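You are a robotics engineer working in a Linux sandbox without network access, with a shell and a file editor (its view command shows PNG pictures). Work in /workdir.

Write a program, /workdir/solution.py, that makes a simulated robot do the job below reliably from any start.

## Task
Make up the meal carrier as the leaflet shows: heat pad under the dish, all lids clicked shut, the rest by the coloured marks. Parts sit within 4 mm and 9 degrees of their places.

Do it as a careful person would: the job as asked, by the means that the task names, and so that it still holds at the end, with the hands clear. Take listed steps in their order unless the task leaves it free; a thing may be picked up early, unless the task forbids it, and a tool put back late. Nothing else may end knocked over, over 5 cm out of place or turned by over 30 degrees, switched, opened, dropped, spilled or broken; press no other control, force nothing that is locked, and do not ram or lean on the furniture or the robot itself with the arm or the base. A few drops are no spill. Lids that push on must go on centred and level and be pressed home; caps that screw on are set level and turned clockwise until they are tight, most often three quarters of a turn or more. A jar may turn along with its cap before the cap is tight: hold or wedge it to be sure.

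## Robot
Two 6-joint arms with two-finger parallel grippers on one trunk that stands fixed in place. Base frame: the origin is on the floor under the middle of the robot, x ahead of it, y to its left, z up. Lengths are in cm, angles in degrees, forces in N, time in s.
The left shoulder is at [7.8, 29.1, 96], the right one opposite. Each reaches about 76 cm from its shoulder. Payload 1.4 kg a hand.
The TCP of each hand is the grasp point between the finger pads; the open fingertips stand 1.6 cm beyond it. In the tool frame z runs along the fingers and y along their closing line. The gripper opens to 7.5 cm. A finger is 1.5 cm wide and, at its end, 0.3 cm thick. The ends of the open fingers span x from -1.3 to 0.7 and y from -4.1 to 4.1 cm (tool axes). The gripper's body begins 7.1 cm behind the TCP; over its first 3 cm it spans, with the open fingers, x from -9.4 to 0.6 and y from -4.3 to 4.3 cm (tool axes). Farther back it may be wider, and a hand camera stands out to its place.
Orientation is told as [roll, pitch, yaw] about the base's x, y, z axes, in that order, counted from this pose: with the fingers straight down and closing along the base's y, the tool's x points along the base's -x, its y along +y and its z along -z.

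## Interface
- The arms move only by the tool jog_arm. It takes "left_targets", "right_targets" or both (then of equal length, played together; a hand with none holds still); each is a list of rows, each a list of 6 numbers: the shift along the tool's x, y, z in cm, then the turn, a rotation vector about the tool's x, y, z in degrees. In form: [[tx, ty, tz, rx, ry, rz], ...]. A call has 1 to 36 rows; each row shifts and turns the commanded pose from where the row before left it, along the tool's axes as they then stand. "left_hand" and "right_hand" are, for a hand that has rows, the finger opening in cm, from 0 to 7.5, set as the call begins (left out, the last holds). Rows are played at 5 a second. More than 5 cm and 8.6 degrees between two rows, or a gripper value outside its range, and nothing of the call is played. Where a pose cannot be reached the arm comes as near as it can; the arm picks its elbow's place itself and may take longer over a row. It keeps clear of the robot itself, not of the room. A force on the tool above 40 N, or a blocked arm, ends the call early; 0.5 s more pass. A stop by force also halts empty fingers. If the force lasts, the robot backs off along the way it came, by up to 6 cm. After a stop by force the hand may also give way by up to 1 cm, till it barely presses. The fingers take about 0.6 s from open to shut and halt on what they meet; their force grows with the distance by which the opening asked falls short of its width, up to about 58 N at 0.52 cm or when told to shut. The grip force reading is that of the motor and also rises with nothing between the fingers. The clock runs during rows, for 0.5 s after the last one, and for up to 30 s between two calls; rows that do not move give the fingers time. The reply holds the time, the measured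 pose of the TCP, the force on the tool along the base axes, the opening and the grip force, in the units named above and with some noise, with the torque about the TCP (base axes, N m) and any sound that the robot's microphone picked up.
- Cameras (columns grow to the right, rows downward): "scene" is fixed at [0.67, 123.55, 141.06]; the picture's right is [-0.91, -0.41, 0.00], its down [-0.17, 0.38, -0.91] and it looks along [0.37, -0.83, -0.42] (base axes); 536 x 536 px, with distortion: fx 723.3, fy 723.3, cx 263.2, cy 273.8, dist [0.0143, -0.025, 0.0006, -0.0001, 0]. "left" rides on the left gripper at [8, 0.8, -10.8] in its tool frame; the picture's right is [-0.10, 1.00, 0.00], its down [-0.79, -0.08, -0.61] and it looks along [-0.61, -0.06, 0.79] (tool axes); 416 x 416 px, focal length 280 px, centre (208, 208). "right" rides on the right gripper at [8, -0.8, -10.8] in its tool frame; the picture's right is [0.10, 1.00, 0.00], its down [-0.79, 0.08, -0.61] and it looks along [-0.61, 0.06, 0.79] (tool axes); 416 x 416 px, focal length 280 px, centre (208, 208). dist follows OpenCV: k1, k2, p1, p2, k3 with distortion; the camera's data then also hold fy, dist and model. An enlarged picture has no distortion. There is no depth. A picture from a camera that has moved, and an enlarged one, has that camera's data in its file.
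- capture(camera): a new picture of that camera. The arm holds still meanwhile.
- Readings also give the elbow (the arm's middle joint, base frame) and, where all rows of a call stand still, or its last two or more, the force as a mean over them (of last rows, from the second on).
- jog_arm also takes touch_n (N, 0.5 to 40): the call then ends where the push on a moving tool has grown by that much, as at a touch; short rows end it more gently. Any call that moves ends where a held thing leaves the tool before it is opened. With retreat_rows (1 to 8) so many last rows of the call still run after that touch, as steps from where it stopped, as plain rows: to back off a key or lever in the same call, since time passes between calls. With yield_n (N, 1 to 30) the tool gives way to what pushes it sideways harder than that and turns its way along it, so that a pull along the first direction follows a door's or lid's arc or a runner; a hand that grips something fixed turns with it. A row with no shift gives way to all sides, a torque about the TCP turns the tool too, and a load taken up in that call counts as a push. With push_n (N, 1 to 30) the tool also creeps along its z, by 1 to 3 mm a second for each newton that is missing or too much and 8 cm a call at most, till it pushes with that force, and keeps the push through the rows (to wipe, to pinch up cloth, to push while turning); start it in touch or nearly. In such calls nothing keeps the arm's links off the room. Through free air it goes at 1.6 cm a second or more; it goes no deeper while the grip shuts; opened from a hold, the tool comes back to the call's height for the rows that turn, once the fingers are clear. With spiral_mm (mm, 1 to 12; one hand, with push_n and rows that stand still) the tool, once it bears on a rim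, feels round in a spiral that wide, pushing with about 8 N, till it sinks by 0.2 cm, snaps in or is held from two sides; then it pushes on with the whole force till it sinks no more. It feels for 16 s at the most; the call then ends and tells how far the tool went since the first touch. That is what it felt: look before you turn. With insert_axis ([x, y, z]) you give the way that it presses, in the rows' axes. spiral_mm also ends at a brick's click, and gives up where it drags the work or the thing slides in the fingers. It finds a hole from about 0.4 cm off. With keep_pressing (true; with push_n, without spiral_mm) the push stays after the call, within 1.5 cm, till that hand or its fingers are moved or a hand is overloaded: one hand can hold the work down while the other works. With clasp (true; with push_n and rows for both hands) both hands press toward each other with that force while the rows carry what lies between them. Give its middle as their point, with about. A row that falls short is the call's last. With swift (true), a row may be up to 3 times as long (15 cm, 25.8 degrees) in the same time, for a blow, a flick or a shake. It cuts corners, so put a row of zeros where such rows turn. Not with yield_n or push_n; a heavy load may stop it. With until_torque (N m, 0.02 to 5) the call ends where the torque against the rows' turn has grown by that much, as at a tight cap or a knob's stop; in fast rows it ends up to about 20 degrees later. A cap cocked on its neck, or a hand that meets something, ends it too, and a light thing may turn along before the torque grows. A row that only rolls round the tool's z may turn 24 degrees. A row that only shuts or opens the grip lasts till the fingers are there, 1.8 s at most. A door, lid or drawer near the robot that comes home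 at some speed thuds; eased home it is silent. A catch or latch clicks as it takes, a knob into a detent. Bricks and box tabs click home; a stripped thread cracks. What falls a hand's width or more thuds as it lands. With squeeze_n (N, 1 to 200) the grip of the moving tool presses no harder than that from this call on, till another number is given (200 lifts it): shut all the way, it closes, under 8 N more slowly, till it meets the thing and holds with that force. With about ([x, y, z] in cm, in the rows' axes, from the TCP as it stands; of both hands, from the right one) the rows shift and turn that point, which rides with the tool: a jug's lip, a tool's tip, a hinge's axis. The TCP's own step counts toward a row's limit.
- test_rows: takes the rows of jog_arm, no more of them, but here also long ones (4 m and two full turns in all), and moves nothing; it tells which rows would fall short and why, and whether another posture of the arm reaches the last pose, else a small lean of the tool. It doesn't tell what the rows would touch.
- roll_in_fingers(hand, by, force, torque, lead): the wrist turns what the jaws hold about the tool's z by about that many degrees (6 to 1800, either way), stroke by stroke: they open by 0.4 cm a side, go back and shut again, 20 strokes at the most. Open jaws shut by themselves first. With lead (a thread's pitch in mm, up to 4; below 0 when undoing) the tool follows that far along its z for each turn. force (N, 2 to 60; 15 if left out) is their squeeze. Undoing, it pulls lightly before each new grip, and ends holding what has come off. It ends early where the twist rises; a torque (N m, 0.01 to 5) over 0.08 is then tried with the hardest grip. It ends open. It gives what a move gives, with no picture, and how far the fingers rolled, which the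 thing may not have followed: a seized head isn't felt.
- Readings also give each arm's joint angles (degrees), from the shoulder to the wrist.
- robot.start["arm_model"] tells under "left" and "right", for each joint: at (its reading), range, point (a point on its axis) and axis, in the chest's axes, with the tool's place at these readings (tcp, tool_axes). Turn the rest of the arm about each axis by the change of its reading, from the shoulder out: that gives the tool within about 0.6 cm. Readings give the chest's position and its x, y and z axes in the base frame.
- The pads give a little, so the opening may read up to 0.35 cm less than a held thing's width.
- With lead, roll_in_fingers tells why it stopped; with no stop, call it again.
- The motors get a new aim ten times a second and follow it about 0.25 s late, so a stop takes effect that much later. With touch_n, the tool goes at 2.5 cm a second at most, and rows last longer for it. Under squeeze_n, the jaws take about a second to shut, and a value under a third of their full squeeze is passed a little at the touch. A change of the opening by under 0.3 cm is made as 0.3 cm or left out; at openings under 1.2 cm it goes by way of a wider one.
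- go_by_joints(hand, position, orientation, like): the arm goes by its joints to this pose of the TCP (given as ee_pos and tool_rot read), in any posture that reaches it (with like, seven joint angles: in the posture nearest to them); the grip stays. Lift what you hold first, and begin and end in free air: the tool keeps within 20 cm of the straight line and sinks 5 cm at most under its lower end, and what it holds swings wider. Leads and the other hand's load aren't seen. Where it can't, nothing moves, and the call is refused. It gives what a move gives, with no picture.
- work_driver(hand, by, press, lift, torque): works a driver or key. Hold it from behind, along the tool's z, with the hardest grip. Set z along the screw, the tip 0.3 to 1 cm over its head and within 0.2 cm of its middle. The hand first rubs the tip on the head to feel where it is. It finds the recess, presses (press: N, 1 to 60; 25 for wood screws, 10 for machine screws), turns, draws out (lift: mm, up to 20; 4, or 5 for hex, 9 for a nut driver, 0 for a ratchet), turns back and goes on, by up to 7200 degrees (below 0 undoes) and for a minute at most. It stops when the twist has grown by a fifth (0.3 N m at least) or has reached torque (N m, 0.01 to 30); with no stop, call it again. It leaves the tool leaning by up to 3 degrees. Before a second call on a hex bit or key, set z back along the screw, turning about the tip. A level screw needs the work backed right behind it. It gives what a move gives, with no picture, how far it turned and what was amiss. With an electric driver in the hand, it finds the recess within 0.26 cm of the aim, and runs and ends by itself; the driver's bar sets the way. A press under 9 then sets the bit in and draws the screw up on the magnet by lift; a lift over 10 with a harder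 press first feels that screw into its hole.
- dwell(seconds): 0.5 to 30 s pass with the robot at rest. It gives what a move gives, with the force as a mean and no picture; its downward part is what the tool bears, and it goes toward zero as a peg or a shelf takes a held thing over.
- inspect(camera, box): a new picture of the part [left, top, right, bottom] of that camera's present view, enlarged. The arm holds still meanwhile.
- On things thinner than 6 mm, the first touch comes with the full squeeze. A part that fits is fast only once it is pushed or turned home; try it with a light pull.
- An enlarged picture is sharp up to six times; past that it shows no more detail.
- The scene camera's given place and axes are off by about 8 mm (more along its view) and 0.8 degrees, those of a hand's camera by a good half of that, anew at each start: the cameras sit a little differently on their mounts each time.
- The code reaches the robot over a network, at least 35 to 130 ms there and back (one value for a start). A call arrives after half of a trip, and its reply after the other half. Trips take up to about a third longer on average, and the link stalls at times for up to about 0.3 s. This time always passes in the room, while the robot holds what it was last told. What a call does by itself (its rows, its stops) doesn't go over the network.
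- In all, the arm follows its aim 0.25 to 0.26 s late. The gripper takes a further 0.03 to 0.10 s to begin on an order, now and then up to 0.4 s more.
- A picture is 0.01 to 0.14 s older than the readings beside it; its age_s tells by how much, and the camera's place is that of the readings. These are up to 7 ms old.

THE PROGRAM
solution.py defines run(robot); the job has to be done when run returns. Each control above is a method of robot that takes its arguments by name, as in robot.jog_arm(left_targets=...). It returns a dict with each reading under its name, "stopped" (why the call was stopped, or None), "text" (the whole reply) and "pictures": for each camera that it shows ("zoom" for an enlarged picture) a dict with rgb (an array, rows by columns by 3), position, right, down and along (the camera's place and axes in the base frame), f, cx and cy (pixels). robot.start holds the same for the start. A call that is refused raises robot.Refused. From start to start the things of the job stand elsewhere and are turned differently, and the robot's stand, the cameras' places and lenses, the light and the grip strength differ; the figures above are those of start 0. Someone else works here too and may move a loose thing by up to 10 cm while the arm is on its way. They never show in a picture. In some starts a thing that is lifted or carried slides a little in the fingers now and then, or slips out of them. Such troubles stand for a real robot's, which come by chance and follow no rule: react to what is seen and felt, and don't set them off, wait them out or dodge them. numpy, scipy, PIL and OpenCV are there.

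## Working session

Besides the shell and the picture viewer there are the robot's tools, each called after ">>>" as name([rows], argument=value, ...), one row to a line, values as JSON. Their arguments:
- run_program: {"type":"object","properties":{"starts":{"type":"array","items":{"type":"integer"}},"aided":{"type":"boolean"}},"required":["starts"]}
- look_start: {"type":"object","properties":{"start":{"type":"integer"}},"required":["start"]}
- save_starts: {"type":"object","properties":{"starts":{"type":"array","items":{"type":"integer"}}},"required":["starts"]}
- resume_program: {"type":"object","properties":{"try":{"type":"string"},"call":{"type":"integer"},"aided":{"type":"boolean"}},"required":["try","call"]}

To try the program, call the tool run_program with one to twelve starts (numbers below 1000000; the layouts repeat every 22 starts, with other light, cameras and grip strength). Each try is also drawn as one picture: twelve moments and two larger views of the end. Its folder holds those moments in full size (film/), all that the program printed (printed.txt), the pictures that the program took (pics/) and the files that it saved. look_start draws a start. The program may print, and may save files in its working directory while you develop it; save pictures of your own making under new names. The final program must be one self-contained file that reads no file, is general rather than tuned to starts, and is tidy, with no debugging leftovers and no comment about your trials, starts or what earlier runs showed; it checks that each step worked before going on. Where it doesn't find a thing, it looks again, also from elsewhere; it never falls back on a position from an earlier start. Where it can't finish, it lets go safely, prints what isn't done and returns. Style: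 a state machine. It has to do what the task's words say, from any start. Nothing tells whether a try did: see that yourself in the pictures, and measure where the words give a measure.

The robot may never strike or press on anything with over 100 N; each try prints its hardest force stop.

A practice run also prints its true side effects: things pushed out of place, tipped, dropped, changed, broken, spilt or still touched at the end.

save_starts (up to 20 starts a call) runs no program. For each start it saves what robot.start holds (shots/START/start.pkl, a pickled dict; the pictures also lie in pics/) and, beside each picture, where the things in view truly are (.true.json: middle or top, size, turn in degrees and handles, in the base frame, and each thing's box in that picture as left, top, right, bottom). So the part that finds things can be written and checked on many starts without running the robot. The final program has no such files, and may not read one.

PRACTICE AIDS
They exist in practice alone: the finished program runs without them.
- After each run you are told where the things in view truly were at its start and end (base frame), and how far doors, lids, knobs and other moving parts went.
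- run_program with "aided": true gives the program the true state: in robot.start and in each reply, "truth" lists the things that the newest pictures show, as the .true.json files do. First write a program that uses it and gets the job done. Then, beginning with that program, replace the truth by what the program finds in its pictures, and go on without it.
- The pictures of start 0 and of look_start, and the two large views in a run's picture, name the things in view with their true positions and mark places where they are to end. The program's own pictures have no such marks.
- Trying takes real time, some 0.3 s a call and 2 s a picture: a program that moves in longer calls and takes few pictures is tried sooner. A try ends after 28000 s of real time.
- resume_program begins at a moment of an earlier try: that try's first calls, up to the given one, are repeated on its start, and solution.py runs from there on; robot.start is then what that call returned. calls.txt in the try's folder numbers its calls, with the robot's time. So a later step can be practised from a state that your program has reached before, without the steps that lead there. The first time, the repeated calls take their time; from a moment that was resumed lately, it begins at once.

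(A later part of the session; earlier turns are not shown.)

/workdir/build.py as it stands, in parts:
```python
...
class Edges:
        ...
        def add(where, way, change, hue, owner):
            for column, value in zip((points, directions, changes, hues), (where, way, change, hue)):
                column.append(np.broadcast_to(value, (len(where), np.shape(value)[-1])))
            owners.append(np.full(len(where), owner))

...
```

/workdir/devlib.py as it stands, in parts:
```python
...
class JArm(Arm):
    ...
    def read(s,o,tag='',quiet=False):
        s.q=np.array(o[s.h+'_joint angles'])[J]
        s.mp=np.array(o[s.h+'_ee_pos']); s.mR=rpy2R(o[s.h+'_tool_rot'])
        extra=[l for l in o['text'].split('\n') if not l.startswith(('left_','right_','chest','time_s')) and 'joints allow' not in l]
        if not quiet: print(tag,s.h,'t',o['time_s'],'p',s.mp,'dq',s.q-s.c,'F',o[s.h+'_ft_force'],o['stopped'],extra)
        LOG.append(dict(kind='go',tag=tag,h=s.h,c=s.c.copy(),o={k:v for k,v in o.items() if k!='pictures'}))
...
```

```bash
cd /workdir && cat src/f_arm.py src/g_plan.py
```

```text
class Arm(Joints):
    """An arm that knows where its hand truly is.

    A Kalman filter, fed by the carrier's edges in the hand camera's pictures, holds what
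    the readings miss: offsets, gains and sag of the joints, the place of the arm's base
    in the world, that of the fingers on the wrist, and a rest that is valid near the last picture.
    """
    BASE, HAND, LOCAL, STRETCH = slice(15, 21), slice(21, 27), slice(27, 33), slice(33, 39)
    DOUBT = np.array([2.5] * 6 + [0.15] * 6 + [0.5] * 3 + [3, 3, 3, 0.1, 0.1, 5]
                     + [0.06, 0.06, 0.06, 0.4, 0.4, 0.4] + [0.07, 0.07, 0.07, 0.15, 0.15, 0.15] + [0.5] * 6)

    def __init__(self, robot, hand):
        super().__init__(robot, hand)
        self.given_mount = inverse(read_pose(robot.start, hand)) @ camera_pose(robot.start["pictures"][hand])
        self.mount = self.given_mount
        self.side = 1 if hand == "left" else -1
        self.base = np.eye(4)
        start = read_pose(robot.start, hand)
        self.rest = start if self.side * start[1, 3] > 35 else hand_pose((26, self.side * 29, 104), 0, 20)
        self.partner = None
        self.errors = np.zeros(len(self.DOUBT))
        self.covariance = np.diag(self.DOUBT ** 2)
        self.seen_at = self.q
        self.picture, self.balance = None, np.ones(3)

    def kept(self, q):
        return math.exp(-np.linalg.norm(q - self.seen_at) / 20)

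    def tool_at(self, q, errors=None):
        """The true pose of the TCP in the world at these joint angles."""
        errors = self.errors if errors is None else errors
        upper, fore, hand = np.sin(np.radians(np.cumsum(q[1:4]) - [0, self.kin.straight, 0]))
        bent = q + errors[:6] + errors[6:12] * (q - [0, 45, 60, 55, 0, 0]) / 50
        bent[1:4] += errors[12:15] * [upper + fore - 1.7, fore - 1, hand - 0.35]
        bent[:3] += errors[self.STRETCH].reshape(3, 2) @ np.maximum([32, 22] - (q[2] - self.kin.straight) * np.ones(2), 0) / 10
        pose = nudged(np.eye(4), errors[self.BASE]) @ self.base @ self.kin.forward(bent)
        return nudged(pose, errors[self.LOCAL] * self.kept(q)) @ nudged(np.eye(4), errors[self.HAND])

    @property
    def tool(self):
        return self.tool_at(self.q)

    def solve(self, goal, rounds=4):
        nominal = inverse(self.base) @ goal
        for _ in range(rounds):
            q = self.kin.backward(nominal)
            nominal = self.kin.forward(q) @ inverse(self.tool_at(q)) @ goal
        return self.kin.backward(nominal)

    def nearest(self, goal):
        """The joint angles for the goal, which is drawn toward the shoulder if it is too far."""
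        inward = (self.base @ self.kin.shoulder)[:2, 3] - goal[:2, 3]
        for step in np.linspace(0, 0.4, 60):
            q = self.solve(shift(*(step * inward)) @ goal, 2)
            if q[2] - self.kin.straight > 9:
                break
        return self.kin.limited(self.solve(shift(*(step * inward)) @ goal), 3)

    def path(self, start, goal, speed):
        """Joint angles along a straight line that starts and ends gently, at about `speed` cm a row."""
        (first, from_yaw), (last, to_yaw) = (split_yaw(pose) for pose in (start, goal))
        step = difference(last, first)
        length = max(np.linalg.norm(step[:3]), np.linalg.norm(step[3:]) / 2, abs(to_yaw - from_yaw) / 2)
        shares = np.linspace(0, 1, int(1.2 * length / speed) + 3)[1:]
        path = []
        for share in shares - 0.08 * np.sin(2 * np.pi * shares):
            pose = nudged(first, share * step)
            path.append(self.nearest(nudged(pose, [0, 0, 0, 0, 0, from_yaw + share * (to_yaw - from_yaw)])))
        return path

    def move(self, goal, speed=3.0):
        self.follow(self.path(self.tool, goal, speed))

    def rise(self, height):
        self.move(shift(z=height) @ self.tool, 1.2)

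    def joint_step(self, carried, goal, joints, turning=0.0):
        """The step of the given joints that brings a carried frame to the goal; its lean matters least."""
        weight = np.array([1, 1, 1, 0.03, 0.03, 0.002 + 0.017 * turning])
        a = slopes(lambda q: self.tool_at(q) @ carried, self.q) * weight[:, None] * np.isin(range(6), joints)
        miss = difference(goal, self.tool @ carried) * weight
        return np.linalg.solve(a.T @ a + 1e-4 * np.eye(6), a.T @ miss)

    def slant(self, carried):
        """How a carried frame moves for each cm that the shoulder alone lowers it, and the shoulder's step for that."""
        motion = slopes(lambda q: self.tool_at(q) @ carried, self.q)[:3, SHOULDER]
        return motion / -motion[2], np.eye(6)[SHOULDER] / -motion[2]

    def settle(self, carried, goal, tolerance, heights, turning=0.0):
        """Brings a carried frame to within `heights` above the goal, and to where the shoulder alone would take
        it to the goal; says whether it came near. Its yaw is judged at the distance `turning`."""
        for attempt in range(13):
            way, _ = self.slant(carried)
            height = (self.tool @ carried)[2, 3] - goal[2, 3]
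            level = heights[0] <= height <= heights[1]
            target = shift(*(-way * (height if level else np.mean(heights)))) @ goal
            miss = difference(target, self.tool @ carried)
            off = max(math.hypot(*miss[:2]), abs(math.radians(miss[5])) * turning)
            askew = np.linalg.norm(miss[3:]) > (2 if turning else 4)
            if level and not askew and off < tolerance * (1 if attempt < 8 else 2):
                return True
            if askew or math.hypot(*miss[:2]) > 0.7 or abs(miss[2]) > 0.7:
                self.move(target @ inverse(carried), 1.0)
            elif level:
                step = self.joint_step(carried, target, WRIST + [SHOULDER], turning)
                self.tap(step * np.isin(range(6), WRIST))
            else:
                self.tap(self.joint_step(carried, target, WRIST + [SHOULDER], turning))
        return False

    def creep(self, carried, goal, turning=0.0):
        """A short move of a carried frame without the first joint; says how far it went up."""
        start = (self.tool @ carried)[2, 3]
        count = int(abs(goal[2, 3] - start) / 0.5) + 3
        step = self.joint_step(carried, goal, WRIST + [SHOULDER, ELBOW], turning)
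        self.follow(np.linspace(self.q, self.q + step, count)[1:], learn=False)
        went = (self.tool @ carried)[2, 3] - start
        if went / (goal[2, 3] - start) > 0.5:
            self.learn()
        return went

    def press(self, carried, force):
        """Pushes straight down at a carried frame for a moment: each joint's command leads by its share of the load."""
        levers = np.degrees(slopes(lambda q: self.tool_at(q) @ carried, self.q)[2]) / 100
        rest = self.relaxed(self.q, self.command)
        shares = np.r_[0.1:1:10j, 1, 1, 1, 0.7, 0.4, 0.2, 0, 0]
        self.play(rest - np.outer(shares, force * levers / self.STIFFNESS))

    def photograph(self):
        self.picture = self.robot.capture(camera=self.hand)["pictures"][self.hand]
        self.note(self.kin.backward(camera_pose(self.picture) @ inverse(self.given_mount)))
        kept = np.ones(len(self.errors))
        kept[self.LOCAL] = 0.9 * self.kept(self.q)
        self.errors *= kept
        self.covariance = self.covariance * np.outer(kept, kept) + np.diag((1 - kept ** 2) * self.DOUBT ** 2)
        self.seen_at = self.q
        return self.view()

    def view(self):
        """The last picture, with the camera's pose as it is known now."""
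        view = View(self.picture, self.tool @ self.mount, self.balance)
        for piece in finger_pieces(self.width):
            view.cover(apply(self.tool, piece))
        return view

    def pieces(self):
        """The corners of convex pieces that cover the whole arm."""
        frame, joints = self.tool, apply(self.base, self.kin.skeleton(self.q))
        ball = disc(None, 6, -5, 5).corners
        return ([apply(frame, piece) for piece in finger_pieces(self.width) + HAND_PIECES]
                + [np.vstack([start + ball, end + ball]) for start, end in zip(joints, joints[1:])])

    def rebase(self, change):
        """Takes over a change of the world frame."""
        known = nudged(np.eye(4), self.errors[self.BASE])
        self.base = inverse(known) @ change @ known @ self.base

    def register(self, view, carrier, others, reaches=(5, 3, 2, 2)):
        """Corrects the arm's model and the view's pose by the carrier's edges, if they fit."""
        frame = self.tool
        lever = -np.eye(6)
        lever[:3, 3:] = np.radians(np.cross(frame[:3, 3], np.eye(3)))
        effect = lever @ slopes(lambda errors: self.tool_at(self.q, errors), self.errors)
        expected = effect @ self.covariance @ effect.T
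        fit = Fit(carrier, np.eye(4), expected, [view], others, reaches)
        if fit.hits >= 40 and fit.quality > 0.55:
            gain = self.covariance @ effect.T @ np.linalg.inv(expected)
            start, goal = self.errors, inverse(fit.pose) @ frame
            for _ in range(3):
                miss = lever @ difference(goal, self.tool) + effect @ (self.errors - start)
                self.errors = start + gain @ miss
            self.covariance = self.covariance - gain @ (expected - fit.covariance) @ gain.T
            view.pose = self.tool @ self.mount
        return fit

    def find_fingers(self, pictures):
        """Measures where the camera sits on the hand; in the mean of the pictures only the fingers stay sharp."""
        mean = dict(pictures[0], rgb=np.mean([picture["rgb"] for picture in pictures], axis=0))
        view = View(mean, self.mount, np.ones(3))
        fit = Fit(make_fingers(), np.eye(4), spread(0.5, 0.5, 0.5, 0.4, 0.4, 0.4), [view],
                  reaches=(26, 18, 12, 8, 5, 3, 2, 2))
        if fit.quality > 0.6:
            self.mount = inverse(fit.pose) @ self.mount
        return fit.quality > 0.6


def hand_pose(position, yaw, tilt, lean=0.0):
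    """With tilt the fingers point forward; lean turns their closing line out of the level."""
    return shift(*position) @ turn("z", yaw) @ turn("y", -tilt) @ turn("x", lean) @ FINGERS_DOWN


def split_yaw(pose):
    """A hand's pose turned back to yaw zero, and its yaw."""
    yaw = math.degrees(math.atan2(-pose[0, 1], pose[1, 1]))
    return nudged(pose, [0, 0, 0, 0, 0, -yaw]), yaw


# ---------------------------------------------------------------- planning

@lru_cache(maxsize=None)
def hand_cloud(opening):
    """Balls (x, y, z, radius) that cover the hand, in the tool frame."""
    balls = []
    for z in np.r_[1.6:-2:-0.45, -2.5:-7:-0.8]:
        back, front, thick = (np.interp(-z, -FINGER_CUTS[:, 0], FINGER_CUTS[:, k]) for k in (1, 2, 3))
        for x in np.linspace(back, front, int((front - back) / 0.8) + 2):
            balls += [(x, side * (opening / 2 + y), z, 0.05 * max(-z, 0)) for side in (1, -1) for y in (0, thick)]
    rail = max(4.3, opening / 2 + 2.6)
    for x in np.linspace(-9.9, 0.9, 9):
        balls += [(x, y, -6.8, 0.6) for y in np.linspace(-rail, rail, 9)] + [(x, y, -9, 0.6) for y in (-rail, rail)]
    balls += [(-4.4, 0, z, 4.2) for z in range(-12, -24, -3)]
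    balls += [(x, 0, -12.9, 2.2) for x in (1, 3, 5, 7)] + [(9.2, y, -12.4, 2.1) for y in (-0.9, 0.9)]
    return np.array(balls)


def thing_cloud(thing, pose):
    """Balls that cover a thing which has the given pose."""
    rims = [np.linspace(solid.corners[:52:3], solid.corners[-52::3], int(solid.high - solid.low) + 2)
            for solid in thing.solids if not isinstance(solid, Loaf)] or [thing.solids[0].corners[::5]]
    points = apply(pose, np.vstack([rim.reshape(-1, 3) for rim in rims]))
    return np.c_[points, np.zeros(len(points))]


def gaps(balls, pose, things):
    """How far the balls, carried by the pose, are from the table and from each solid near them."""
    points, radii = apply(pose, balls[:, :3]), balls[:, 3]
    result = [np.min(points[:, 2] - radii) - TABLE]
    for thing in things:
        near = np.linalg.norm(points - thing.pose[:3, 3], axis=1) - radii < thing.bound + 2
        if near.any():
            local = apply(inverse(thing.pose), points[near])
            result += [np.min(solid.distance(local) - radii[near]) for solid in thing.solids]
    return np.array(result)


SLIDE = 1.0  # room for a load that slides down in the fingers


def route(arm, goal, things, load=None):
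    """The lowest clear way of the hand and its load to the goal: up, across and down."""
    start, balls = arm.tool, hand_cloud(round(arm.width + 0.4, 1))
    if load is not None:
        sunk = load - np.r_[SLIDE * start[2, :3], 0]
        balls = np.vstack([balls, load, sunk])
    for level in np.arange(min(start[2, 3], goal[2, 3], 22), 24, 1.5):
        first, last = (shift(z=max(level - pose[2, 3], 0)) @ pose for pose in (start, goal))
        across = arm.path(first, last, 3.0)
        probes = [arm.nearest(first)] + [q for a, b in zip([arm.nearest(first)] + across, across) for q in ((a + b) / 2, b)]
        if all(gaps(balls, arm.tool_at(q), things).min() > 1.3 for q in probes):
            break
    up = arm.path(start, first, 2.0) if first[2, 3] > start[2, 3] + 0.1 else []
    down = arm.path(last, goal, 2.0) if last[2, 3] > goal[2, 3] + 0.1 else []
    return up + across + down


TIP = shift(0.3, 0, 1.6)
OUT_OF_REACH = 1000  # the cost from which on a move is not made


class Grip:
    """The TCP's pose on a part, with the cost of its oddities. A twist turns the part as the fingers shut."""

    def __init__(self, hold, yaw, tilt, twist=0, lean=0, slide=0):
        self.hold, self.twist, self.lean = hold, twist, lean
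        height = hold.height + 0.36 * math.sin(math.radians(tilt)) + 0.015 * abs(lean)
        place = apply(turn("z", yaw), (slide, 0, height)) + (*hold.at, 0)
        self.pose = hand_pose(place, yaw - twist, tilt, lean) @ inverse(TIP)
        self.settled = hand_pose(place, yaw, tilt, lean) @ inverse(TIP)
        self.opening = min(hold.width / math.cos(math.radians(twist)) + 0.04 * abs(twist) + 1.7, OPEN - 0.1)
        self.cost = ((tilt - 20) / 45) ** 2 + (twist / 12) ** 2 + abs(lean) / 10 + abs(slide) / 8


def grips(part):
    for hold in part.holds:
        for yaw, tilt in itertools.product(hold.yaws or (0,), range(0, 46, 5)):
            yield Grip(hold, yaw, tilt)
            if hold.slide and tilt >= 20:
                for twist, lean in itertools.product(range(-25, 26, 5), (-8, 0, 8)):
                    yield Grip(hold, yaw, tilt, twist, lean, hold.slide)


def turns(part):
    """The turns after which the part looks the same."""
    return [turn("z", yaw) for yaw in range(0, 360, part.period or 10)]


def pose_cost(arm, tool, opening, things, depth):
    """How awkward a pose of the hand is: near the end of its reach, twisted, or close to things.
    Where a part goes in by some depth, the arm has to be well bent to move finely."""
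    q = arm.solve(tool, 1)
    margins = arm.kin.margin(q), arm.kin.margin(arm.solve(shift(z=depth + 3 if depth else 5) @ tool, 1))
    margin = min(margins)
    if margin < 2:
        return 2 * OUT_OF_REACH - sum(margins)
    crowding = np.exp(-np.maximum(gaps(hand_cloud(round(opening, 1)), tool, things), -2) / 0.3).sum()
    crowding += math.exp((16 - np.linalg.norm((tool - arm.base @ arm.partner.rest)[:2, 3])) / 2.5)
    stretch = math.exp((34 + arm.kin.straight - q[ELBOW]) / 6) if depth else 0
    return 1.5 * math.exp(-margin / 7) + (q[4] / 60) ** 2 + (q[5] / 200) ** 2 + 2 * crowding + stretch


def best_turn(arm, part, pose, grip_pose, opening, things, depth=0):
    """Of the part's like poses, the one that suits the hand best, with its cost."""
    things = [thing for thing in things if np.linalg.norm(thing.pose[:2, 3] - pose[:2, 3]) < thing.bound + 22]
    outward = pose[:2, 3] - (arm.base @ arm.kin.shoulder)[:2, 3]
    options = [(math.inf, pose)]
    for like in turns(part):
        tool = pose @ like @ grip_pose
        if (tool[1, 1] * outward[0] - tool[0, 1] * outward[1]) / np.linalg.norm(outward) > -0.5:
            options.append((pose_cost(arm, tool, opening, things, depth), pose @ like))
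    return min(options, key=lambda option: option[0])


class Transfer:
    """The best way for one arm to take a part from one pose to another."""

    def __init__(self, arm, part, source, target, things, depth):
        self.arm, self.target, self.cost = arm, target, OUT_OF_REACH
        self.depth, self.entry = depth, min(depth, part.entry)
        standing = copy.copy(part)
        standing.pose = source
        for grip in sorted(grips(part), key=lambda grip: grip.cost):
            if grip.cost > self.cost:
                break
            take, _ = best_turn(arm, part, source, grip.pose, grip.opening, things + [standing])
            if grip.cost + take < self.cost:
                put, _ = best_turn(arm, part, target, grip.settled, grip.hold.width + 0.8, things, depth)
                if grip.cost + take + put < self.cost:
                    self.cost, self.grip = grip.cost + take + put, grip
```

```bash
cd /workdir && cat src/h_world.py
```

```text
# ---------------------------------------------------------------- what is where

class Unfinished(Exception):
    """The job can't go on."""


SPARE_SPOTS = [shift(*ROUND_POCKETS[name][1]) for name in ("jam", "butter")]
LEVEL = spread(0.6, 0.6, 0.05, 0.2, 0.2, 8)
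STILL = spread(0.15, 0.15, 0.05, 0.5, 0.5, 2)
ASKEW = spread(0.6, 0.6, 0.5, 10, 10, 8)


def grid(x, y, half_x, half_y, step=0.3):
    return np.mgrid[x - half_x:x + half_x:step, y - half_y:y + half_y:step, 0:1].reshape(3, -1).T


class World:
    """The arms, the things on the table, and the looking that keeps their poses up to date."""

    def __init__(self, robot):
        self.arms = [Arm(robot, "left"), Arm(robot, "right")]
        self.arms[0].partner, self.arms[1].partner = self.arms[::-1]
        self.side = SideCamera(robot)
        self.carrier = make_carrier()
        self.parts = make_parts(self.carrier)
        self.trays = [make_tray(), make_tray()]
        self.leaflet = make_leaflet()

    def things(self, *but):
        stands = [part.stand for part in self.parts if part.stand]
        return [thing for thing in [self.carrier, self.leaflet] + self.trays + stands + self.parts
                if thing.pose is not None and thing not in but]

    def colour_balance(self, views):
        """The gains that give the carrier's top its known grey in these views."""
        top = grid(0, 0, 12, 17, 1)
        top = top[self.carrier.distance(top - (0, 0, 0.7)) < -0.69]
        pixels = [view.project(top) for view in views]
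        greys = [look_up(view.rgb, spots)[look_up(view.free, spots) > 0.9] for view, spots in zip(views, pixels)]
        return np.array(GREY) / np.median(np.vstack(greys), axis=0)

    def find_carrier(self, arm):
        """Sets the arm's place in the world from its picture of the whole carrier; says whether it was one."""
        view = arm.view()
        ahead = view.pose[:2, 3] + 22 * view.pose[:2, 2] / np.linalg.norm(view.pose[:2, 2])
        guess = search_carrier(view, ahead, (arm.base @ arm.kin.shoulder)[2, 3] - np.arange(6, 27, 2))
        fit = Fit(self.carrier, guess, spread(2, 2, 2, 4, 4, 4), [view], reaches=(12, 9, 6, 4, 3, 2))
        if fit.hits < 250 or fit.quality < 0.6:
            return False
        arm.rebase(inverse(upright(fit.pose, fit.pose[2, 3])))
        return arm.register(arm.view(), self.carrier, [], (16, 12, 9, 6, 4, 3, 2, 2)).quality > 0.6

    def calibrate(self, arm):
        """Measures the camera's mount, the arm's place and errors, and the camera's colour cast."""
        side = arm.side
        pictures = [arm.robot.start["pictures"][arm.hand]]
        for y, yaw, tilt in ((28, 0, 10), (12, -20, 15), (0, -30, 15), (-10, -35, 15), (20, -10, 25), (5, -20, 5)):
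            arm.move(hand_pose((35, side * y, 100), side * yaw, tilt))
            arm.photograph()
            pictures.append(arm.picture)
            if len(pictures) > 2 and arm.find_fingers(pictures) and self.find_carrier(arm):
                break
        else:
            raise Unfinished("the carrier was not found")
        views = []
        for x, y, z, yaw, tilt, lean in ((-4, 10, 13, -15, 15, 0), (3, 6, 11, -25, 32, 0), (-3, -4, 11, -35, 20, 8),
                                         (-7, 5, 11, -80, 8, 0), (-2, 12, 13, -65, 22, -8), (-6, 2, 13, 10, 10, 0)):
            arm.move(hand_pose((x, side * y, z), side * yaw, tilt, side * lean))
            view = arm.photograph()
            if arm.register(view, self.carrier, [], (14, 9, 6, 4, 3, 2, 2, 2)).quality > 0.55:
                views.append(view)
        for bend in (27, 19, 11):
            poses = [hand_pose((x, side * 20, 10), side * -65, 25) for x in np.arange(-10, 16, 0.2)]
            arm.move(min(poses, key=lambda pose: abs(arm.solve(pose, 1)[ELBOW] - arm.kin.straight - bend)))
            arm.register(arm.photograph(), self.carrier, [], (16, 12, 9, 6, 4, 3, 2, 2))
        if len(views) < 3:
            raise Unfinished("the %s arm could not be calibrated" % arm.hand)
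        arm.balance = self.colour_balance(views)

    def side_view(self, place, size):
        view = self.side.enlarge(place, size)
        for piece in self.arms[0].pieces() + self.arms[1].pieces():
            view.cover(piece, int(250 / size))
        return view

    def calibrate_side(self):
        """Measures the side camera's place and colour cast; if it doesn't show the carrier, it is left unused."""
        self.side.pose = self.arms[0].base @ self.side.pose
        for size in (52, 80):
            view = self.side_view((0, 0, 0), size)
            fit = max((Fit(self.carrier, guess, spread(3, 3, 3, 3, 3, 3), [view], reaches=(14, 10, 7, 5, 3, 2, 2, 2))
                       for guess in (search_carrier(view, (0, 0), np.arange(-3, 4)), np.eye(4))), key=lambda fit: fit.hits)
            if fit.hits > 150 and fit.quality > 0.55:
                view.pose = self.side.pose = inverse(fit.pose) @ self.side.pose
                self.side.balance, self.side.usable = self.colour_balance([view]), True
                return

    def follow_carrier(self, pose):
        """Makes the carrier's new pose the world frame; what is not on it stays behind."""
        change = inverse(pose)
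        for thing in self.things(self.carrier):
            if np.any(np.abs(thing.pose[:2, 3]) > (13, 18)):
                thing.pose = change @ thing.pose
        for arm in self.arms:
            arm.rebase(change)
        self.side.pose = change @ self.side.pose

    def seek_carrier(self, view):
        """Looks whether the carrier has been moved."""
        others = [part for part in self.parts if part.done]
        stayed, moved = (Fit(self.carrier, guess, LEVEL, [view], others, (10, 7, 5, 3, 2, 2))
                         for guess in (np.eye(4), search_carrier(view, (0, 0), [0])))
        best = moved if moved.hits > 1.2 * stayed.hits else stayed
        if best.hits > 100 and best.quality > 0.45:
            self.follow_carrier(upright(best.pose, 0))

    def look(self, arm):
        """A view from the hand."""
        view = arm.photograph()
        fit = arm.register(view, self.carrier, self.things(), (8, 6, 4, 3, 2, 2))
        if fit.count > 120 and fit.quality < 0.45:
            self.seek_carrier(self.side_view((0, 0, 0), 64) if self.side.usable else view)
            view = arm.view()
            arm.register(view, self.carrier, self.things(), (16, 12, 8, 6, 4, 3, 2, 2))
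        return view

    def look_twice(self, arm, place):
        """A view from the hand, and one from the side on a place over the carrier."""
        near = self.look(arm)
        if not self.side.usable:
            return [near]
        side = self.side_view(place, 24)
        fit = Fit(self.carrier, np.eye(4), spread(0.1, 0.1, 0.02, 0.02, 0.02, 0.2), [side], self.things(), (6, 4, 2, 2))
        if fit.hits > 60 and fit.quality > 0.45:
            side.pose = self.side.pose = inverse(fit.pose) @ self.side.pose
        return [near, side]

    def nearest_arm(self, place):
        return min(self.arms, key=lambda arm: np.linalg.norm((arm.base @ arm.kin.shoulder)[:2, 3] - place))

    def views_on(self, arm, place):
        """Views from above on the table round a place."""
        outward = np.asarray(place[:2]) - (arm.base @ arm.kin.shoulder)[:2, 3]
        views = []
        for swing, back, tilt in ((30, 6, 15), (0, 13, 8), (-35, 6, 15)):
            yaw = math.degrees(math.atan2(outward[1], outward[0])) + arm.side * swing
            position = apply(shift(*place[:2]) @ turn("z", yaw), (-min(back, np.linalg.norm(outward) - 26), 0, 16))
            arm.follow(route(arm, hand_pose(position, yaw, tilt), self.things()), grip=OPEN)
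            views.append(self.look(arm))
        return views

    def survey_views(self, arm):
        views = []
        for x, y, z, yaw, tilt in ((-10, 30, 16, 0, 3), (0, 29, 15, 10, 20), (3, 38, 15, 0, 22), (-3, 36, 15, -45, 15)):
            arm.move(hand_pose((x, arm.side * y, z), arm.side * yaw, tilt))
            views.append(self.look(arm))
        return views

    def park(self, arm):
        """Takes the arm out of the other's way, and out of the side camera's view."""
        arm.follow(route(arm, arm.base @ arm.rest, self.things()))

    def on_floor(self, places):
        """The places, each at the height of what a thing would stand on there."""
        places = np.c_[places[:, :2], np.full(len(places), TABLE)]
        for floor, height in [(tray, TRAY_FLOOR) for tray in self.trays] + [(self.carrier, 0)]:
            if floor.pose is not None:
                local, body = np.abs(apply(inverse(floor.pose), places)), floor.solids[0]
                places[(local[:, 0] < body.half_x) & (local[:, 1] < body.half_y), 2] = height
        return places

    def is_free(self, thing, pose):
        """Whether no known part is in the way of the thing at this pose."""
        if thing in self.trays:
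            return True
        balls = thing_cloud(thing, pose)
        balls = np.vstack([balls, (balls + balls.mean(axis=0)) / 2])
        others = self.things(self.carrier, self.leaflet, thing, *self.trays, *thing.belongings())
        return all(other.distance(balls[:, :3]).min() > -0.35 for other in others)

    def confirm(self, thing, guess, covariance, views):
        """A thing's pose by views whose own poses are only roughly known, and how well they show it."""
        others, corners = self.things(), apply(guess, thing.solids[0].corners)
        showing = [view for view in views if look_up(view.free, view.project(corners)).mean() > 0.15]
        pose = Fit(thing, guess, covariance, showing, others, (5, 3, 3)).pose
        fits = [Fit(thing, pose, spread(0.2, 0.2, 0.1, 0.3, 0.3, 2), [view], others, (4, 2)) for view in showing]
        return pose, sum(fit.hits for fit in fits), sum(fit.count for fit in fits)

    def claim(self, thing, views, places, covariances=(LEVEL,)):
        """The pose at which the views show the thing best, with its merit; that is 0 where they don't show it."""
        claims, tried = [(0, None)], []
        yaws = np.arange(-thing.period / 2, thing.period / 2, min(10, 40 / thing.bound)) if thing.period else [0]
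        found = search(thing, views, places, [turn("z", yaw) for yaw in yaws], self.things())
        for score, guess in found:
            if score < found[0][0] / 2 or len(tried) == 4:
                break
            if any(np.linalg.norm(guess[:3, 3] - place) < 1.5 for place in tried) or not self.is_free(thing, guess):
                continue
            tried.append(guess[:3, 3])
            for covariance in covariances:
                pose, hits, count = self.confirm(thing, guess, covariance, views)
                quality = hits / max(count, 40) - 0.1 * (covariance is not LEVEL)
                if quality > 0.55 and score * quality > 0.04:
                    claims.append((score * quality, pose))
        return max(claims, key=lambda claim: claim[0])

    def claim_part(self, part, sightings, covariances):
        """A part's best claim; it stands in its holder as long as that has not been found elsewhere."""
        thing, foot, seats = part, 0, []
        if part.stand and part.stand.pose is None:
            thing = Thing(part.name, part.solids + part.stand.solids, part.lines + part.stand.lines, tint=part.tint)
            foot = part.stand.solids[0].low
        elif part.tries:
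            seats = [(part.host.pose @ part.seat)[:3, 3]] + ([part.stand.pose[:3, 3]] if part.stand else [])
        return max((self.claim(thing, views, np.vstack([places - (0, 0, foot)] + seats), covariances)
                    for views, places in sightings), key=lambda claim: claim[0])

    def recognise(self, sightings, covariances=(LEVEL,)):
        """Finds the parts that have no pose, the surest first. A sighting is some views and the places they show."""
        while True:
            claims = {part: self.claim_part(part, sightings, covariances) for part in self.parts if part.pose is None}
            found = False
            for part, (merit, pose) in sorted(claims.items(), key=lambda item: -item[1][0]):
                if merit and self.is_free(part, pose):
                    part.pose, found = pose, True
                    if part.stand and part.stand.pose is None:
                        part.stand.pose = pose.copy()
            if not found:
                return

    def missing(self, parts, views):
        """Those of the parts that the views should show and don't."""
        counts = {part: self.confirm(part, part.pose, STILL, views)[1:] for part in parts if part.pose is not None}
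        return [part for part, (hits, count) in counts.items() if count > 80 and hits < 0.35 * count]

    def survey(self, arm, views):
        """Finds the tray on the arm's side, and gives the sighting of it."""
        tray = self.trays[self.arms.index(arm)]
        tray.pose = None
        tray.pose = self.claim(tray, views, grid(0, arm.side * 34, 7, 6, 0.4) + (0, 0, TABLE))[1]
        return views, self.on_floor(grid(0, arm.side * 35, 17, 16))

    def plan(self, part):
        """The next move for a part: into its seat, or to a spare spot from which it can be put there."""
        things, seat = self.things(part), part.host.pose @ part.seat

        def best(source, target, depth):
            ways = [Transfer(arm, part, source, target, things, depth) for arm in self.arms]
            return min(ways, key=lambda way: way.cost + 1.5 * part.stops.count(way.arm.hand))

        transfer = best(part.pose, seat, part.depth)
        spots = [spot for spot in SPARE_SPOTS if self.is_free(part, spot)]
        if transfer.cost > 3.5 and spots and not part.period and not part.stand:
            first = best(part.pose, spots[0], 0)
            if first.cost + best(spots[0], seat, part.depth).cost + 0.5 < transfer.cost:
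                return first
        if transfer.cost >= OUT_OF_REACH:
            raise Unfinished("the %s is out of reach" % part.name)
        return transfer
```

```bash
cd /workdir && cat src/i_job.py
```

```text
# ---------------------------------------------------------------- the job

FINGERTIP = shift(0.6, 0, 1.6)
RETRY_SHIFTS = [(0, 0), (0, 0.1), (0, 0), (0, -0.1), (0.1, 0), (-0.1, 0)]
SEARCH_PLACES = [(x, y) for y in (-34, 34, -16, 16, 0) for x in (6, -8)]


def loose_about(pose, pivot, *deviations):
    """The covariance of a pose that may shift along the pivot's axes and turn about them."""
    lever = np.kron(np.eye(2), pivot[:3, :3])
    lever[:3, 3:] = np.radians(np.cross(pivot[:3, :3].T, pose[:3, 3] - pivot[:3, 3])).T
    return lever @ spread(*deviations) @ lever.T


class Job:
    """The state machine. Each state is a method that returns the next one."""

    def __init__(self, robot):
        self.world = World(robot)
        self.arm = self.part = self.transfer = self.held = self.source = self.goal = None
        self.reviews = 0
        self.surveyed = False

    def use(self, arm):
        if self.arm not in (None, arm):
            self.world.park(self.arm)
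        self.arm = arm

    def survey(self):
        world, sightings = self.world, []
        for arm in world.arms:
            world.calibrate(arm)
            sightings.append(world.survey(arm, world.survey_views(arm)))
            world.park(arm)
        world.calibrate_side()
        world.recognise(sightings)
        lids = [part for part in world.parts if part.name == "snap lid" and part.pose is not None]
        for lid, pose in zip(lids, sorted((lid.pose for lid in lids), key=lambda pose: pose[1, 3])):
            lid.pose = pose
        self.surveyed = True
        return self.choose

    def choose(self):
        part = self.part = next((part for part in self.world.parts if not part.done), None)
        if part is None:
            return self.review
        if part.pose is None:
            return self.find
        part.tries += 1
        if part.tries > 8:
            raise Unfinished("the %s could not be put in" % part.name)
        self.transfer = self.world.plan(part)
        self.use(self.transfer.arm)
        return self.approach

    def find(self):
        """Looks for the part round its last place, and then all over the table."""
        part, world = self.part, self.world
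        places = list(SEARCH_PLACES)
        if part.last_place is not None:
            places = sorted(places + [part.last_place], key=lambda place: np.linalg.norm(part.last_place - place))
        for place in places:
            self.use(world.nearest_arm(place))
            views = world.views_on(self.arm, place)
            for gone in world.missing([other for other in world.parts if not other.done], views):
                gone.lose()
            for stand in world.missing([other.stand for other in world.parts if other.stand], views):
                stand.pose = None
            world.recognise([(views, world.on_floor(grid(*place, 13, 13)))], (LEVEL, ASKEW))
            if part.pose is not None:
                return self.choose
        raise Unfinished("the %s was not found" % part.name)

    def lost(self):
        self.part.lose()
        return self.choose

    def grasp_pose(self):
        grip = self.transfer.grip
        return best_turn(self.arm, self.part, self.part.pose, grip.pose, grip.opening, self.world.things())[1] @ grip.pose

    def approach(self):
        """Looks at the part from just above it."""
        arm, part, grip = self.arm, self.part, self.transfer.grip
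        above = shift(z=part.height - grip.hold.height + 1.6) @ self.grasp_pose()
        arm.follow(route(arm, above, self.world.things()), grip=grip.opening)
        view, expected = self.world.look(arm), part.pose
        fit = locate(part, expected, LEVEL, [view], self.world.things())
        if fit.quality < 0.5:
            return self.lost
        part.pose = fit.pose
        if part.in_seat() and (part.snapped or not part.snaps):
            part.done = True
        moved = np.linalg.norm(difference(fit.pose, expected)[:3]) + np.linalg.norm(difference(arm.tool, above)[:2]) / 3
        return self.choose if part.done or moved > 1.0 else self.grasp

    def grasp(self):
        arm, part, grip = self.arm, self.part, self.transfer.grip
        goal = self.grasp_pose()
        over = shift(z=part.height - grip.hold.height + 0.8) @ goal
        arm.follow(arm.path(arm.tool, over, 1.0) + arm.path(over, shift(z=0.1) @ goal, 1.0))
        arm.settle(TIP, goal @ TIP, 0.15, (-0.12, 0.22))
        self.held = inverse(arm.tool) @ goal @ inverse(grip.settled)
        self.held[1, 3] = inverse(grip.settled)[1, 3]
        self.source = arm.tool @ self.held
        arm.shut(part.squeeze)
        return self.lift if self.grips_well() else self.let_go

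    def grips_well(self):
        width = self.transfer.grip.hold.width
        return 0.7 * width - 0.05 < self.arm.width < width + 0.5

    def see_held(self, views, slacks, twist=0, lean=0):
        """Measures how the part sits in the fingers; says whether it is there."""
        frame = self.arm.tool
        for slack in slacks:
            loose = loose_about(frame @ self.held, frame @ TIP, 0.3, 0.1, 0.3, 2 + twist / 3 + lean / 2, 5, 3 + twist / 2)
            loose[2, 2] += 0.5 ** 2
            fit = locate(self.part.squeezed, frame @ self.held, slack ** 2 * loose, views, self.world.things(self.part))
            if fit.quality > 0.45:
                self.held, self.part.pose = inverse(frame) @ fit.pose, fit.pose
                return True
        return False

    def lift(self):
        arm, part, grip = self.arm, self.part, self.transfer.grip
        clear = part.stand.height if part.stand else 0
        for height in np.arange(0.8, clear + 0.5, 0.8):
            arm.creep(self.held, shift(z=height) @ self.source)
        for height in (2.5, 4.5):
            arm.move(shift(z=clear + height) @ self.source @ inverse(self.held), 1.2)
            part.pose = arm.tool @ self.held
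            if self.see_held([self.world.look(arm)], (1, 2), abs(grip.twist), abs(grip.lean)):
                arm.heard = ""
                return self.carry
        return self.put_back if self.grips_well() else self.let_go

    def hover(self, pose, height):
        """Takes the held part to above a pose."""
        goal = shift(z=height + 1.6 + SLIDE) @ pose @ inverse(self.held)
        self.arm.follow(route(self.arm, goal, self.world.things(self.part), thing_cloud(self.part, self.held)))
        self.part.pose = self.arm.tool @ self.held

    def put_back(self):
        """Sets down what the hand holds where it was taken."""
        self.part.stops.append(self.arm.hand)
        self.goal = self.source
        self.hover(self.source, self.part.stand.height if self.part.stand else 0)
        self.lower()
        return self.let_go

    def let_go(self):
        self.part.pose, self.held = self.arm.tool @ self.held, None
        self.arm.release(self.transfer.grip.opening)
        self.arm.rise(self.part.height + 1)
        return self.lost

    def carry(self):
        arm, part, transfer = self.arm, self.part, self.transfer
        _, goal = best_turn(arm, part, transfer.target, inverse(self.held), arm.width + 0.8,
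                            self.world.things(part), transfer.depth)
        self.goal = shift(*RETRY_SHIFTS[part.misses % len(RETRY_SHIFTS)]) @ goal
        self.hover(self.goal, transfer.depth)
        return self.aim

    def measure(self, slacks):
        """Measures the held part against its seat; says whether it is in the hand and near that."""
        part, host, world = self.part, self.part.host, self.world
        part.pose = self.arm.tool @ self.held
        views = world.look_twice(self.arm, part.pose[:3, 3])
        if not self.see_held(views, slacks) or np.linalg.norm(difference(self.goal, part.pose)[:2]) > 2.5:
            return False
        if self.transfer.depth and host is not world.carrier:
            fit = locate(host, host.pose, slacks[0] ** 2 * spread(0.2, 0.2, 0.03, 0.2, 0.2, 1.5), views, world.things())
            pose = host.within_seat(fit.pose if fit.quality > 0.5 else host.pose)
            self.goal, host.pose = pose @ inverse(host.pose) @ self.goal, pose
        return True

    def aim(self):
        """Brings the part to just above its seat: roughly, and after a second look finely."""
        depth, entry = self.transfer.depth, self.transfer.entry
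        for rim, tolerance, slacks in [(depth, 0.15, (1, 2)), (entry, 0.06, (0.3, 1, 2))][:2 if depth else 1]:
            if not self.measure(slacks):
                return self.back_out
            if not self.arm.settle(self.held, shift(z=rim) @ self.goal, tolerance, (0.2, 0.65), self.turning()):
                return self.back_out
        return self.insert

    def back_out(self):
        """Draws the part up for a new try."""
        self.part.misses += 1
        self.arm.rise(max(self.transfer.depth + 1.2 - self.height(), 0.5))
        if not self.grips_well():
            return self.let_go
        return self.carry if self.part.misses % 6 else self.put_back

    def turning(self):
        return self.part.bound if self.part.period else 0

    def height(self):
        return (self.arm.tool @ self.held)[2, 3] - self.goal[2, 3]

    def lower(self, careful=math.inf):
        """Goes down till the part stops; in short steps while it is higher than `careful`."""
        while self.height() > 0.08:
            step = min(0.8 if self.height() > careful else 1.6, self.height() + 0.3)
            if self.arm.creep(self.held, shift(z=self.height() - step) @ self.goal, self.turning()) > -0.15:
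                break

    def insert(self):
        """Enters by the shoulder alone, whose way is sure, and goes on down till the part stops."""
        arm, entry = self.arm, self.transfer.entry
        for _ in range(3):
            if self.height() > entry - 0.12:
                arm.follow(arm.q + np.outer((0.5, 1), arm.slant(self.held)[1]) * (self.height() - entry + 0.35), False)
        if self.part.loose and self.height() < entry - 0.12:
            arm.settle(self.held, self.goal, 0.08, (0, 0.22), self.turning())
        elif self.height() < entry + 0.1:
            self.lower(entry - 1)
        if self.height() > 0.28:
            return self.back_out
        return self.press if self.part.snaps and entry else self.release

    def push_home(self, carried):
        """Presses harder and harder till the lid clicks."""
        for force in (18, 27, 34):
            if "snap" not in self.arm.heard:
                self.arm.press(carried, force)
        self.part.snapped = "snap" in self.arm.heard

    def press(self):
        self.push_home(self.held)
        return self.release

    def release(self):
        arm, part = self.arm, self.part
        part.pose, self.held = arm.tool @ self.held, None
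        arm.release(self.transfer.grip.hold.width + 0.9)
        arm.rise(part.height - self.transfer.grip.hold.height + 1.8)
        return self.check

    def check(self):
        """Looks whether the part has come to rest where it should."""
        part = self.part
        views, things = self.world.look_twice(self.arm, part.pose[:3, 3]), self.world.things()
        seated = Fit(part, self.goal, spread(0.2, 0.2, 0.1 if part.snaps else 0.04, 0.3, 0.3, 2), views, things,
                     (6, 4, 3, 2, 2, 2), upright(part.pose, self.goal[2, 3]))
        free = seated if seated.quality > 0.75 else locate(part, part.pose, ASKEW / 4, views, things)
        best = seated if seated.quality > 0.8 * free.quality else free
        if best.quality < 0.45 and not part.snapped:
            return self.lost
        part.pose = best.pose if best.quality > 0.45 else self.goal
        part.done = part.snapped or part.in_seat() and not part.snaps
        return self.tamp if part.in_seat() and not part.done else self.choose

    def tamp(self):
        """Presses a lid that lies in place with both fingertips, to either side of its middle."""
        arm, part = self.arm, self.part
        goal = arm.tool @ FINGERTIP
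        goal[:3, 3] = apply(part.pose, (0, 0, part.solids[0].high))
        arm.stay(1, grip=3.0)
        arm.settle(FINGERTIP, goal, 0.12, (0.1, 0.6))
        arm.creep(FINGERTIP, shift(z=-0.3) @ goal)
        self.push_home(FINGERTIP)
        arm.rise(3)
        part.done = part.snapped
        return self.choose

    def recover(self):
        """Goes on after a stopped move."""
        if not self.surveyed:
            raise Unfinished("a move of the survey was stopped")
        if self.part:
            self.part.stops.append(self.arm.hand)
        if self.held is None:
            return self.choose
        self.part.snapped = self.part.snaps and "snap" in self.arm.heard
        if self.part.snapped:
            return self.release
        self.arm.stay(3)
        return self.back_out

    def review(self):
        """Looks over the whole carrier once more."""
        world = self.world
        self.reviews += 1
        for place in ((2, 8), (2, -9)) if self.reviews < 3 else ():
            self.use(world.nearest_arm(place))
            for part in world.missing([part for part in world.parts if not part.snaps], world.views_on(self.arm, place)):
                part.lose()
        return self.finish if all(part.done for part in world.parts) else self.choose

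    def finish(self):
        self.use(None)

    def give_up(self):
        if self.held is not None:
            self.put_back()()
        return self.finish


def run(robot):
    job = Job(robot)
    state, stops, failed = job.survey, 0, False
    while state:
        try:
            state = state()
        except (Interrupted, Unfinished, robot.Refused) as trouble:
            stops += 1
            if failed:
                job.arm and job.arm.release(OPEN)
                break
            failed = not isinstance(trouble, Interrupted) or stops > 20
            state = job.give_up if failed else job.recover
            if failed:
                print("Stopped: %s." % trouble)
    left = [part.name for part in job.world.parts if not part.done]
    print("Not done: %s." % ", ".join(left) if left else "The carrier is made up.")
```

```bash
cd /workdir && cp -r src src_v4 && cat ed.py harness.py stub.py && python3 - <<'E'
import re,ast
s=open('build.py').read()
t=ast.parse(s)
names=set()
for n in ast.walk(t):
    if isinstance(n,(ast.FunctionDef,ast.ClassDef)): names.add(n.name)
    if isinstance(n,ast.Name) and isinstance(n.ctx,ast.Store): names.add(n.id)
    if isinstance(n,ast.Attribute) and isinstance(n.ctx,ast.Store): names.add(n.attr)
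    if isinstance(n,ast.arg): names.add(n.arg)
    if isinstance(n,(ast.Import,ast.ImportFrom)):
        for a in n.names: names.add(a.asname or a.name)
loads=set()
for n in ast.walk(t):
    if isinstance(n,ast.Name) and isinstance(n.ctx,ast.Load): loads.add(n.id)
    if isinstance(n,ast.Attribute) and isinstance(n.ctx,ast.Load): loads.add(n.attr)
print(sorted(names-loads))
for i,l in enumerate(s.split('\n'),1):
    if len(l)>120: print(i,len(l))
E
python3 -m pyflakes build.py 2>&1 | head
```

```text
def sub(f,a,b,n=1):
    f=f if '/' in f or f.endswith('.py') else __import__('glob').glob(f'/workdir/src/{f}_*.py')[0]
    s=open(f).read();assert a in s,(f,a);open(f,'w').write(s.replace(a,b) if n==0 else s.replace(a,b,n))
def between(f,a,b,new):
    f=__import__('glob').glob(f'/workdir/src/{f}_*.py')[0]
    s=open(f).read();i=s.index(a);j=s.index(b,i+len(a)) if b else len(s);open(f,'w').write(s[:i]+new+s[j:])
import sys,pickle,time,os,traceback,re,json
sys.path.insert(0,'/workdir')
import build
from build import *
np.set_printoptions(precision=2,suppress=True,linewidth=200)
class Proxy:
    def __init__(s,r,n=0): s.r=r;s.n=n;s.start=r.start;s.Refused=r.Refused;s.log=[];s.t=0
    def __getattr__(s,k):
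        f=getattr(s.r,k)
        def g(**kw):
            s.n+=1;rep=f(**kw);s.t=rep.get('time_s',s.t)
            for p in rep.get('pictures',{}).values(): p['call']=s.n
            s.log.append((s.n,k,kw,{a:b for a,b in rep.items() if a!='pictures'}))
            if k not in('capture','inspect'):
                extra=[l for l in rep['text'].split('\n') if not re.match(r'(left_|right_|time_s|chest |left joints|right joints)',l) and l.strip()]
                if rep.get('stopped') or extra: print('   !',s.n,rep.get('stopped'),extra)
            return rep
        return g
FITS=[];P=None
_vi=View.__init__
def vi(s,picture,pose,balance): _vi(s,picture,pose,balance);s.call=picture.get('call');s.balance=balance;s.pic=picture
View.__init__=vi
_fi=Fit.__init__
def fi(s,thing,guess,cov,views,others=(),*a,**k):
    _fi(s,thing,guess,cov,views,others,*a,**k)
    if not QUIET[0]: note(s,thing,guess,views,others)
def locate(thing,guess,cov,views,others):
    old=QUIET[0];QUIET[0]=True;s=_lo(thing,guess,cov,views,others);QUIET[0]=old
    if not old: note(s,thing,guess,views,others)
    return s
_lo=build.locate;build.locate=locate
def note(s,thing,guess,views,others):
    for v in views:
        FITS.append(dict(call=v.call,name=thing.name,pose=s.pose,guess=guess,view=v.pose,hits=s.hits,count=s.count,balance=v.balance,free=np.packbits(v.free>.5),others=[(o.name,o.pose) for o in others if o is not thing]))
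        if not os.path.exists(f'v{v.call}.pkl'): pickle.dump(dict(v.pic,rgb=cv2.imencode('.png',v.pic['rgb'])[1]),open(f'v{v.call}.pkl','wb'))
    if thing.name=='carrier' and (s.count<40 or s.quality>.7 and np.abs(difference(s.pose,guess)[:3]).max()<.2): return
    v=views[0] if views else None
    print(f'   fit@{v.call if v else 0} {thing.name} {s.hits}/{s.count} d',difference(s.pose,guess),'' if thing.name=='carrier' else f'at {s.pose[:3,3]} lean {lean_of(s.pose):.1f}')
Fit.__init__=fi
QUIET=[False]
def quiet(cls,name):
    f=getattr(cls,name)
    def g(*a,**k):
        old=QUIET[0];QUIET[0]=True
        try: return f(*a,**k)
        finally: QUIET[0]=old
    setattr(cls,name,g)
quiet(World,'claim');quiet(World,'confirm');quiet(World,'calibrate')
_se=Arm.settle
def se(s,carried,goal,tol,*a,**k):
    n=P.n;m0=difference(goal,s.tool@carried);r=_se(s,carried,goal,tol,*a,**k);m=difference(goal,s.tool@carried);print(f'   settle {P.n-n} calls',m0[:3],'->',np.r_[m[:2]+m[2]*s.slant(carried)[0][:2],m[2:]]);return r
Arm.settle=se
_ri=Arm.rise
def ri(s,h,*a,**k):
    t=s.tool;r=_ri(s,h,*a,**k);print(f'   rise {h:.2f} ->',difference(s.tool@TIP,t@TIP)[:3],'F',s.force.round(0),'w',s.width);return r
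Arm.rise=ri
_cr=Arm.creep
def cr(s,carried,goal,*a,**k):
    t=s.tool@carried;r=_cr(s,carried,goal,*a,**k);print(f'   creep from',difference(t,goal)[:3],'to',difference(s.tool@carried,goal)[:3],'z %.2f'%(s.tool@carried)[2,3],'F',s.force.round(0));return r
Arm.creep=cr
def save(job,name):
    for a in job.world.arms+[job.world.side]: a.robot=None
    rb=getattr(job,'robot',None);job.robot=None
    pickle.dump((job,name),open(f'ck{P.n}.pkl','wb'));job.robot=rb
    for a in job.world.arms+[job.world.side]: a.robot=P
def go(robot,resume=None,stop=None,prepare=None):
    global P
    t0=time.time();real=sys.stdout;sys.stdout=open('log.txt','w')
    if isinstance(resume,list):
        def off(c):
            j=pickle.load(open(f'/workdir/runs/{c[0]}/ck{c[1]}.pkl','rb'))[0]
            if 'left_ee_pos' not in robot.start: return 0
            return sum(np.abs(a.kin.forward(a.motors)[:3,3]-robot.start[a.hand+'_ee_pos']).sum() for a in j.world.arms)
        resume=min(resume,key=off)
    if resume:
        job,name=pickle.load(open(f'/workdir/runs/{resume[0]}/ck{resume[1]}.pkl','rb'));P=Proxy(robot,resume[1]);job.robot=P
        for a in job.world.arms+[job.world.side]: a.robot=P
        fresh=make_parts(job.world.carrier)
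        for t,q in [(job.world.carrier,make_carrier())]+[(t,make_tray()) for t in job.world.trays]+[(p.stand,q.stand) for p,q in zip(job.world.parts,fresh) if p.stand]:
            vars(t).update({k:v for k,v in vars(q).items() if k!='pose'})
        for p,q in zip(job.world.parts,fresh):
            for k,v in vars(q).items():
                if k not in('pose','done','tries','host','stand','snapped','last_place','stops','misses','squeezed') or not hasattr(p,k): setattr(p,k,v)
        state=getattr(job,name)
        for k,v in dict(surveyed=True,reviews=0,source=None).items(): vars(job).setdefault(k,v)
    else: P=Proxy(robot);job=Job(P);state=job.survey
    if prepare: state=prepare(job,state) or state
    try:
        while state:
            name=state.__name__
            if name!='survey': save(job,name)
            if stop and stop(job,name): break
            if name!='choose': print(f'[{P.n} t={P.t:.0f} r={time.time()-t0:.0f}] {name} {job.part.name if job.part else ""}',flush=True)
            try: state=state()
            except Interrupted as e: print('   INTERRUPTED',e);state=job.recover
            if name=='choose' and state and state.__name__=='approach':
                T=job.transfer;g=T.grip;print(f'== {job.part.name} try {job.part.tries} {T.arm.hand} cost {T.cost:.2f} tilt {180-lean_of(g.pose):.0f} twist {g.twist} lean {g.lean} depth {T.depth:.1f} sag',T.arm.sag,T.arm.friction)
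    except Exception as e:
        if isinstance(e,Unfinished): print('UNFINISHED',e)
        else: traceback.print_exc(file=sys.stdout)
    finally:
        pickle.dump((FITS,P.log),open('log.pkl','wb'));end=f'END {P.n} {P.t} {time.time()-t0:.0f} tries {"".join(str(p.tries) for p in job.world.parts)} not done {sum(not p.done for p in job.world.parts)}'
        print(end);sys.stdout.close();sys.stdout=real;print(end,[l.strip()[:150] for l in open('log.txt') if l.startswith('UNFIN') or 'Error' in l])
import sys;sys.path.insert(0,'/workdir')
import harness
def run(robot): harness.go(robot)
['_']
317 122
335 124
341 121
379 124
595 123
649 122
759 123
979 127
1192 124
1366 123
1615 122
1652 122
1824 121
python3.13: No module named pyflakes
```

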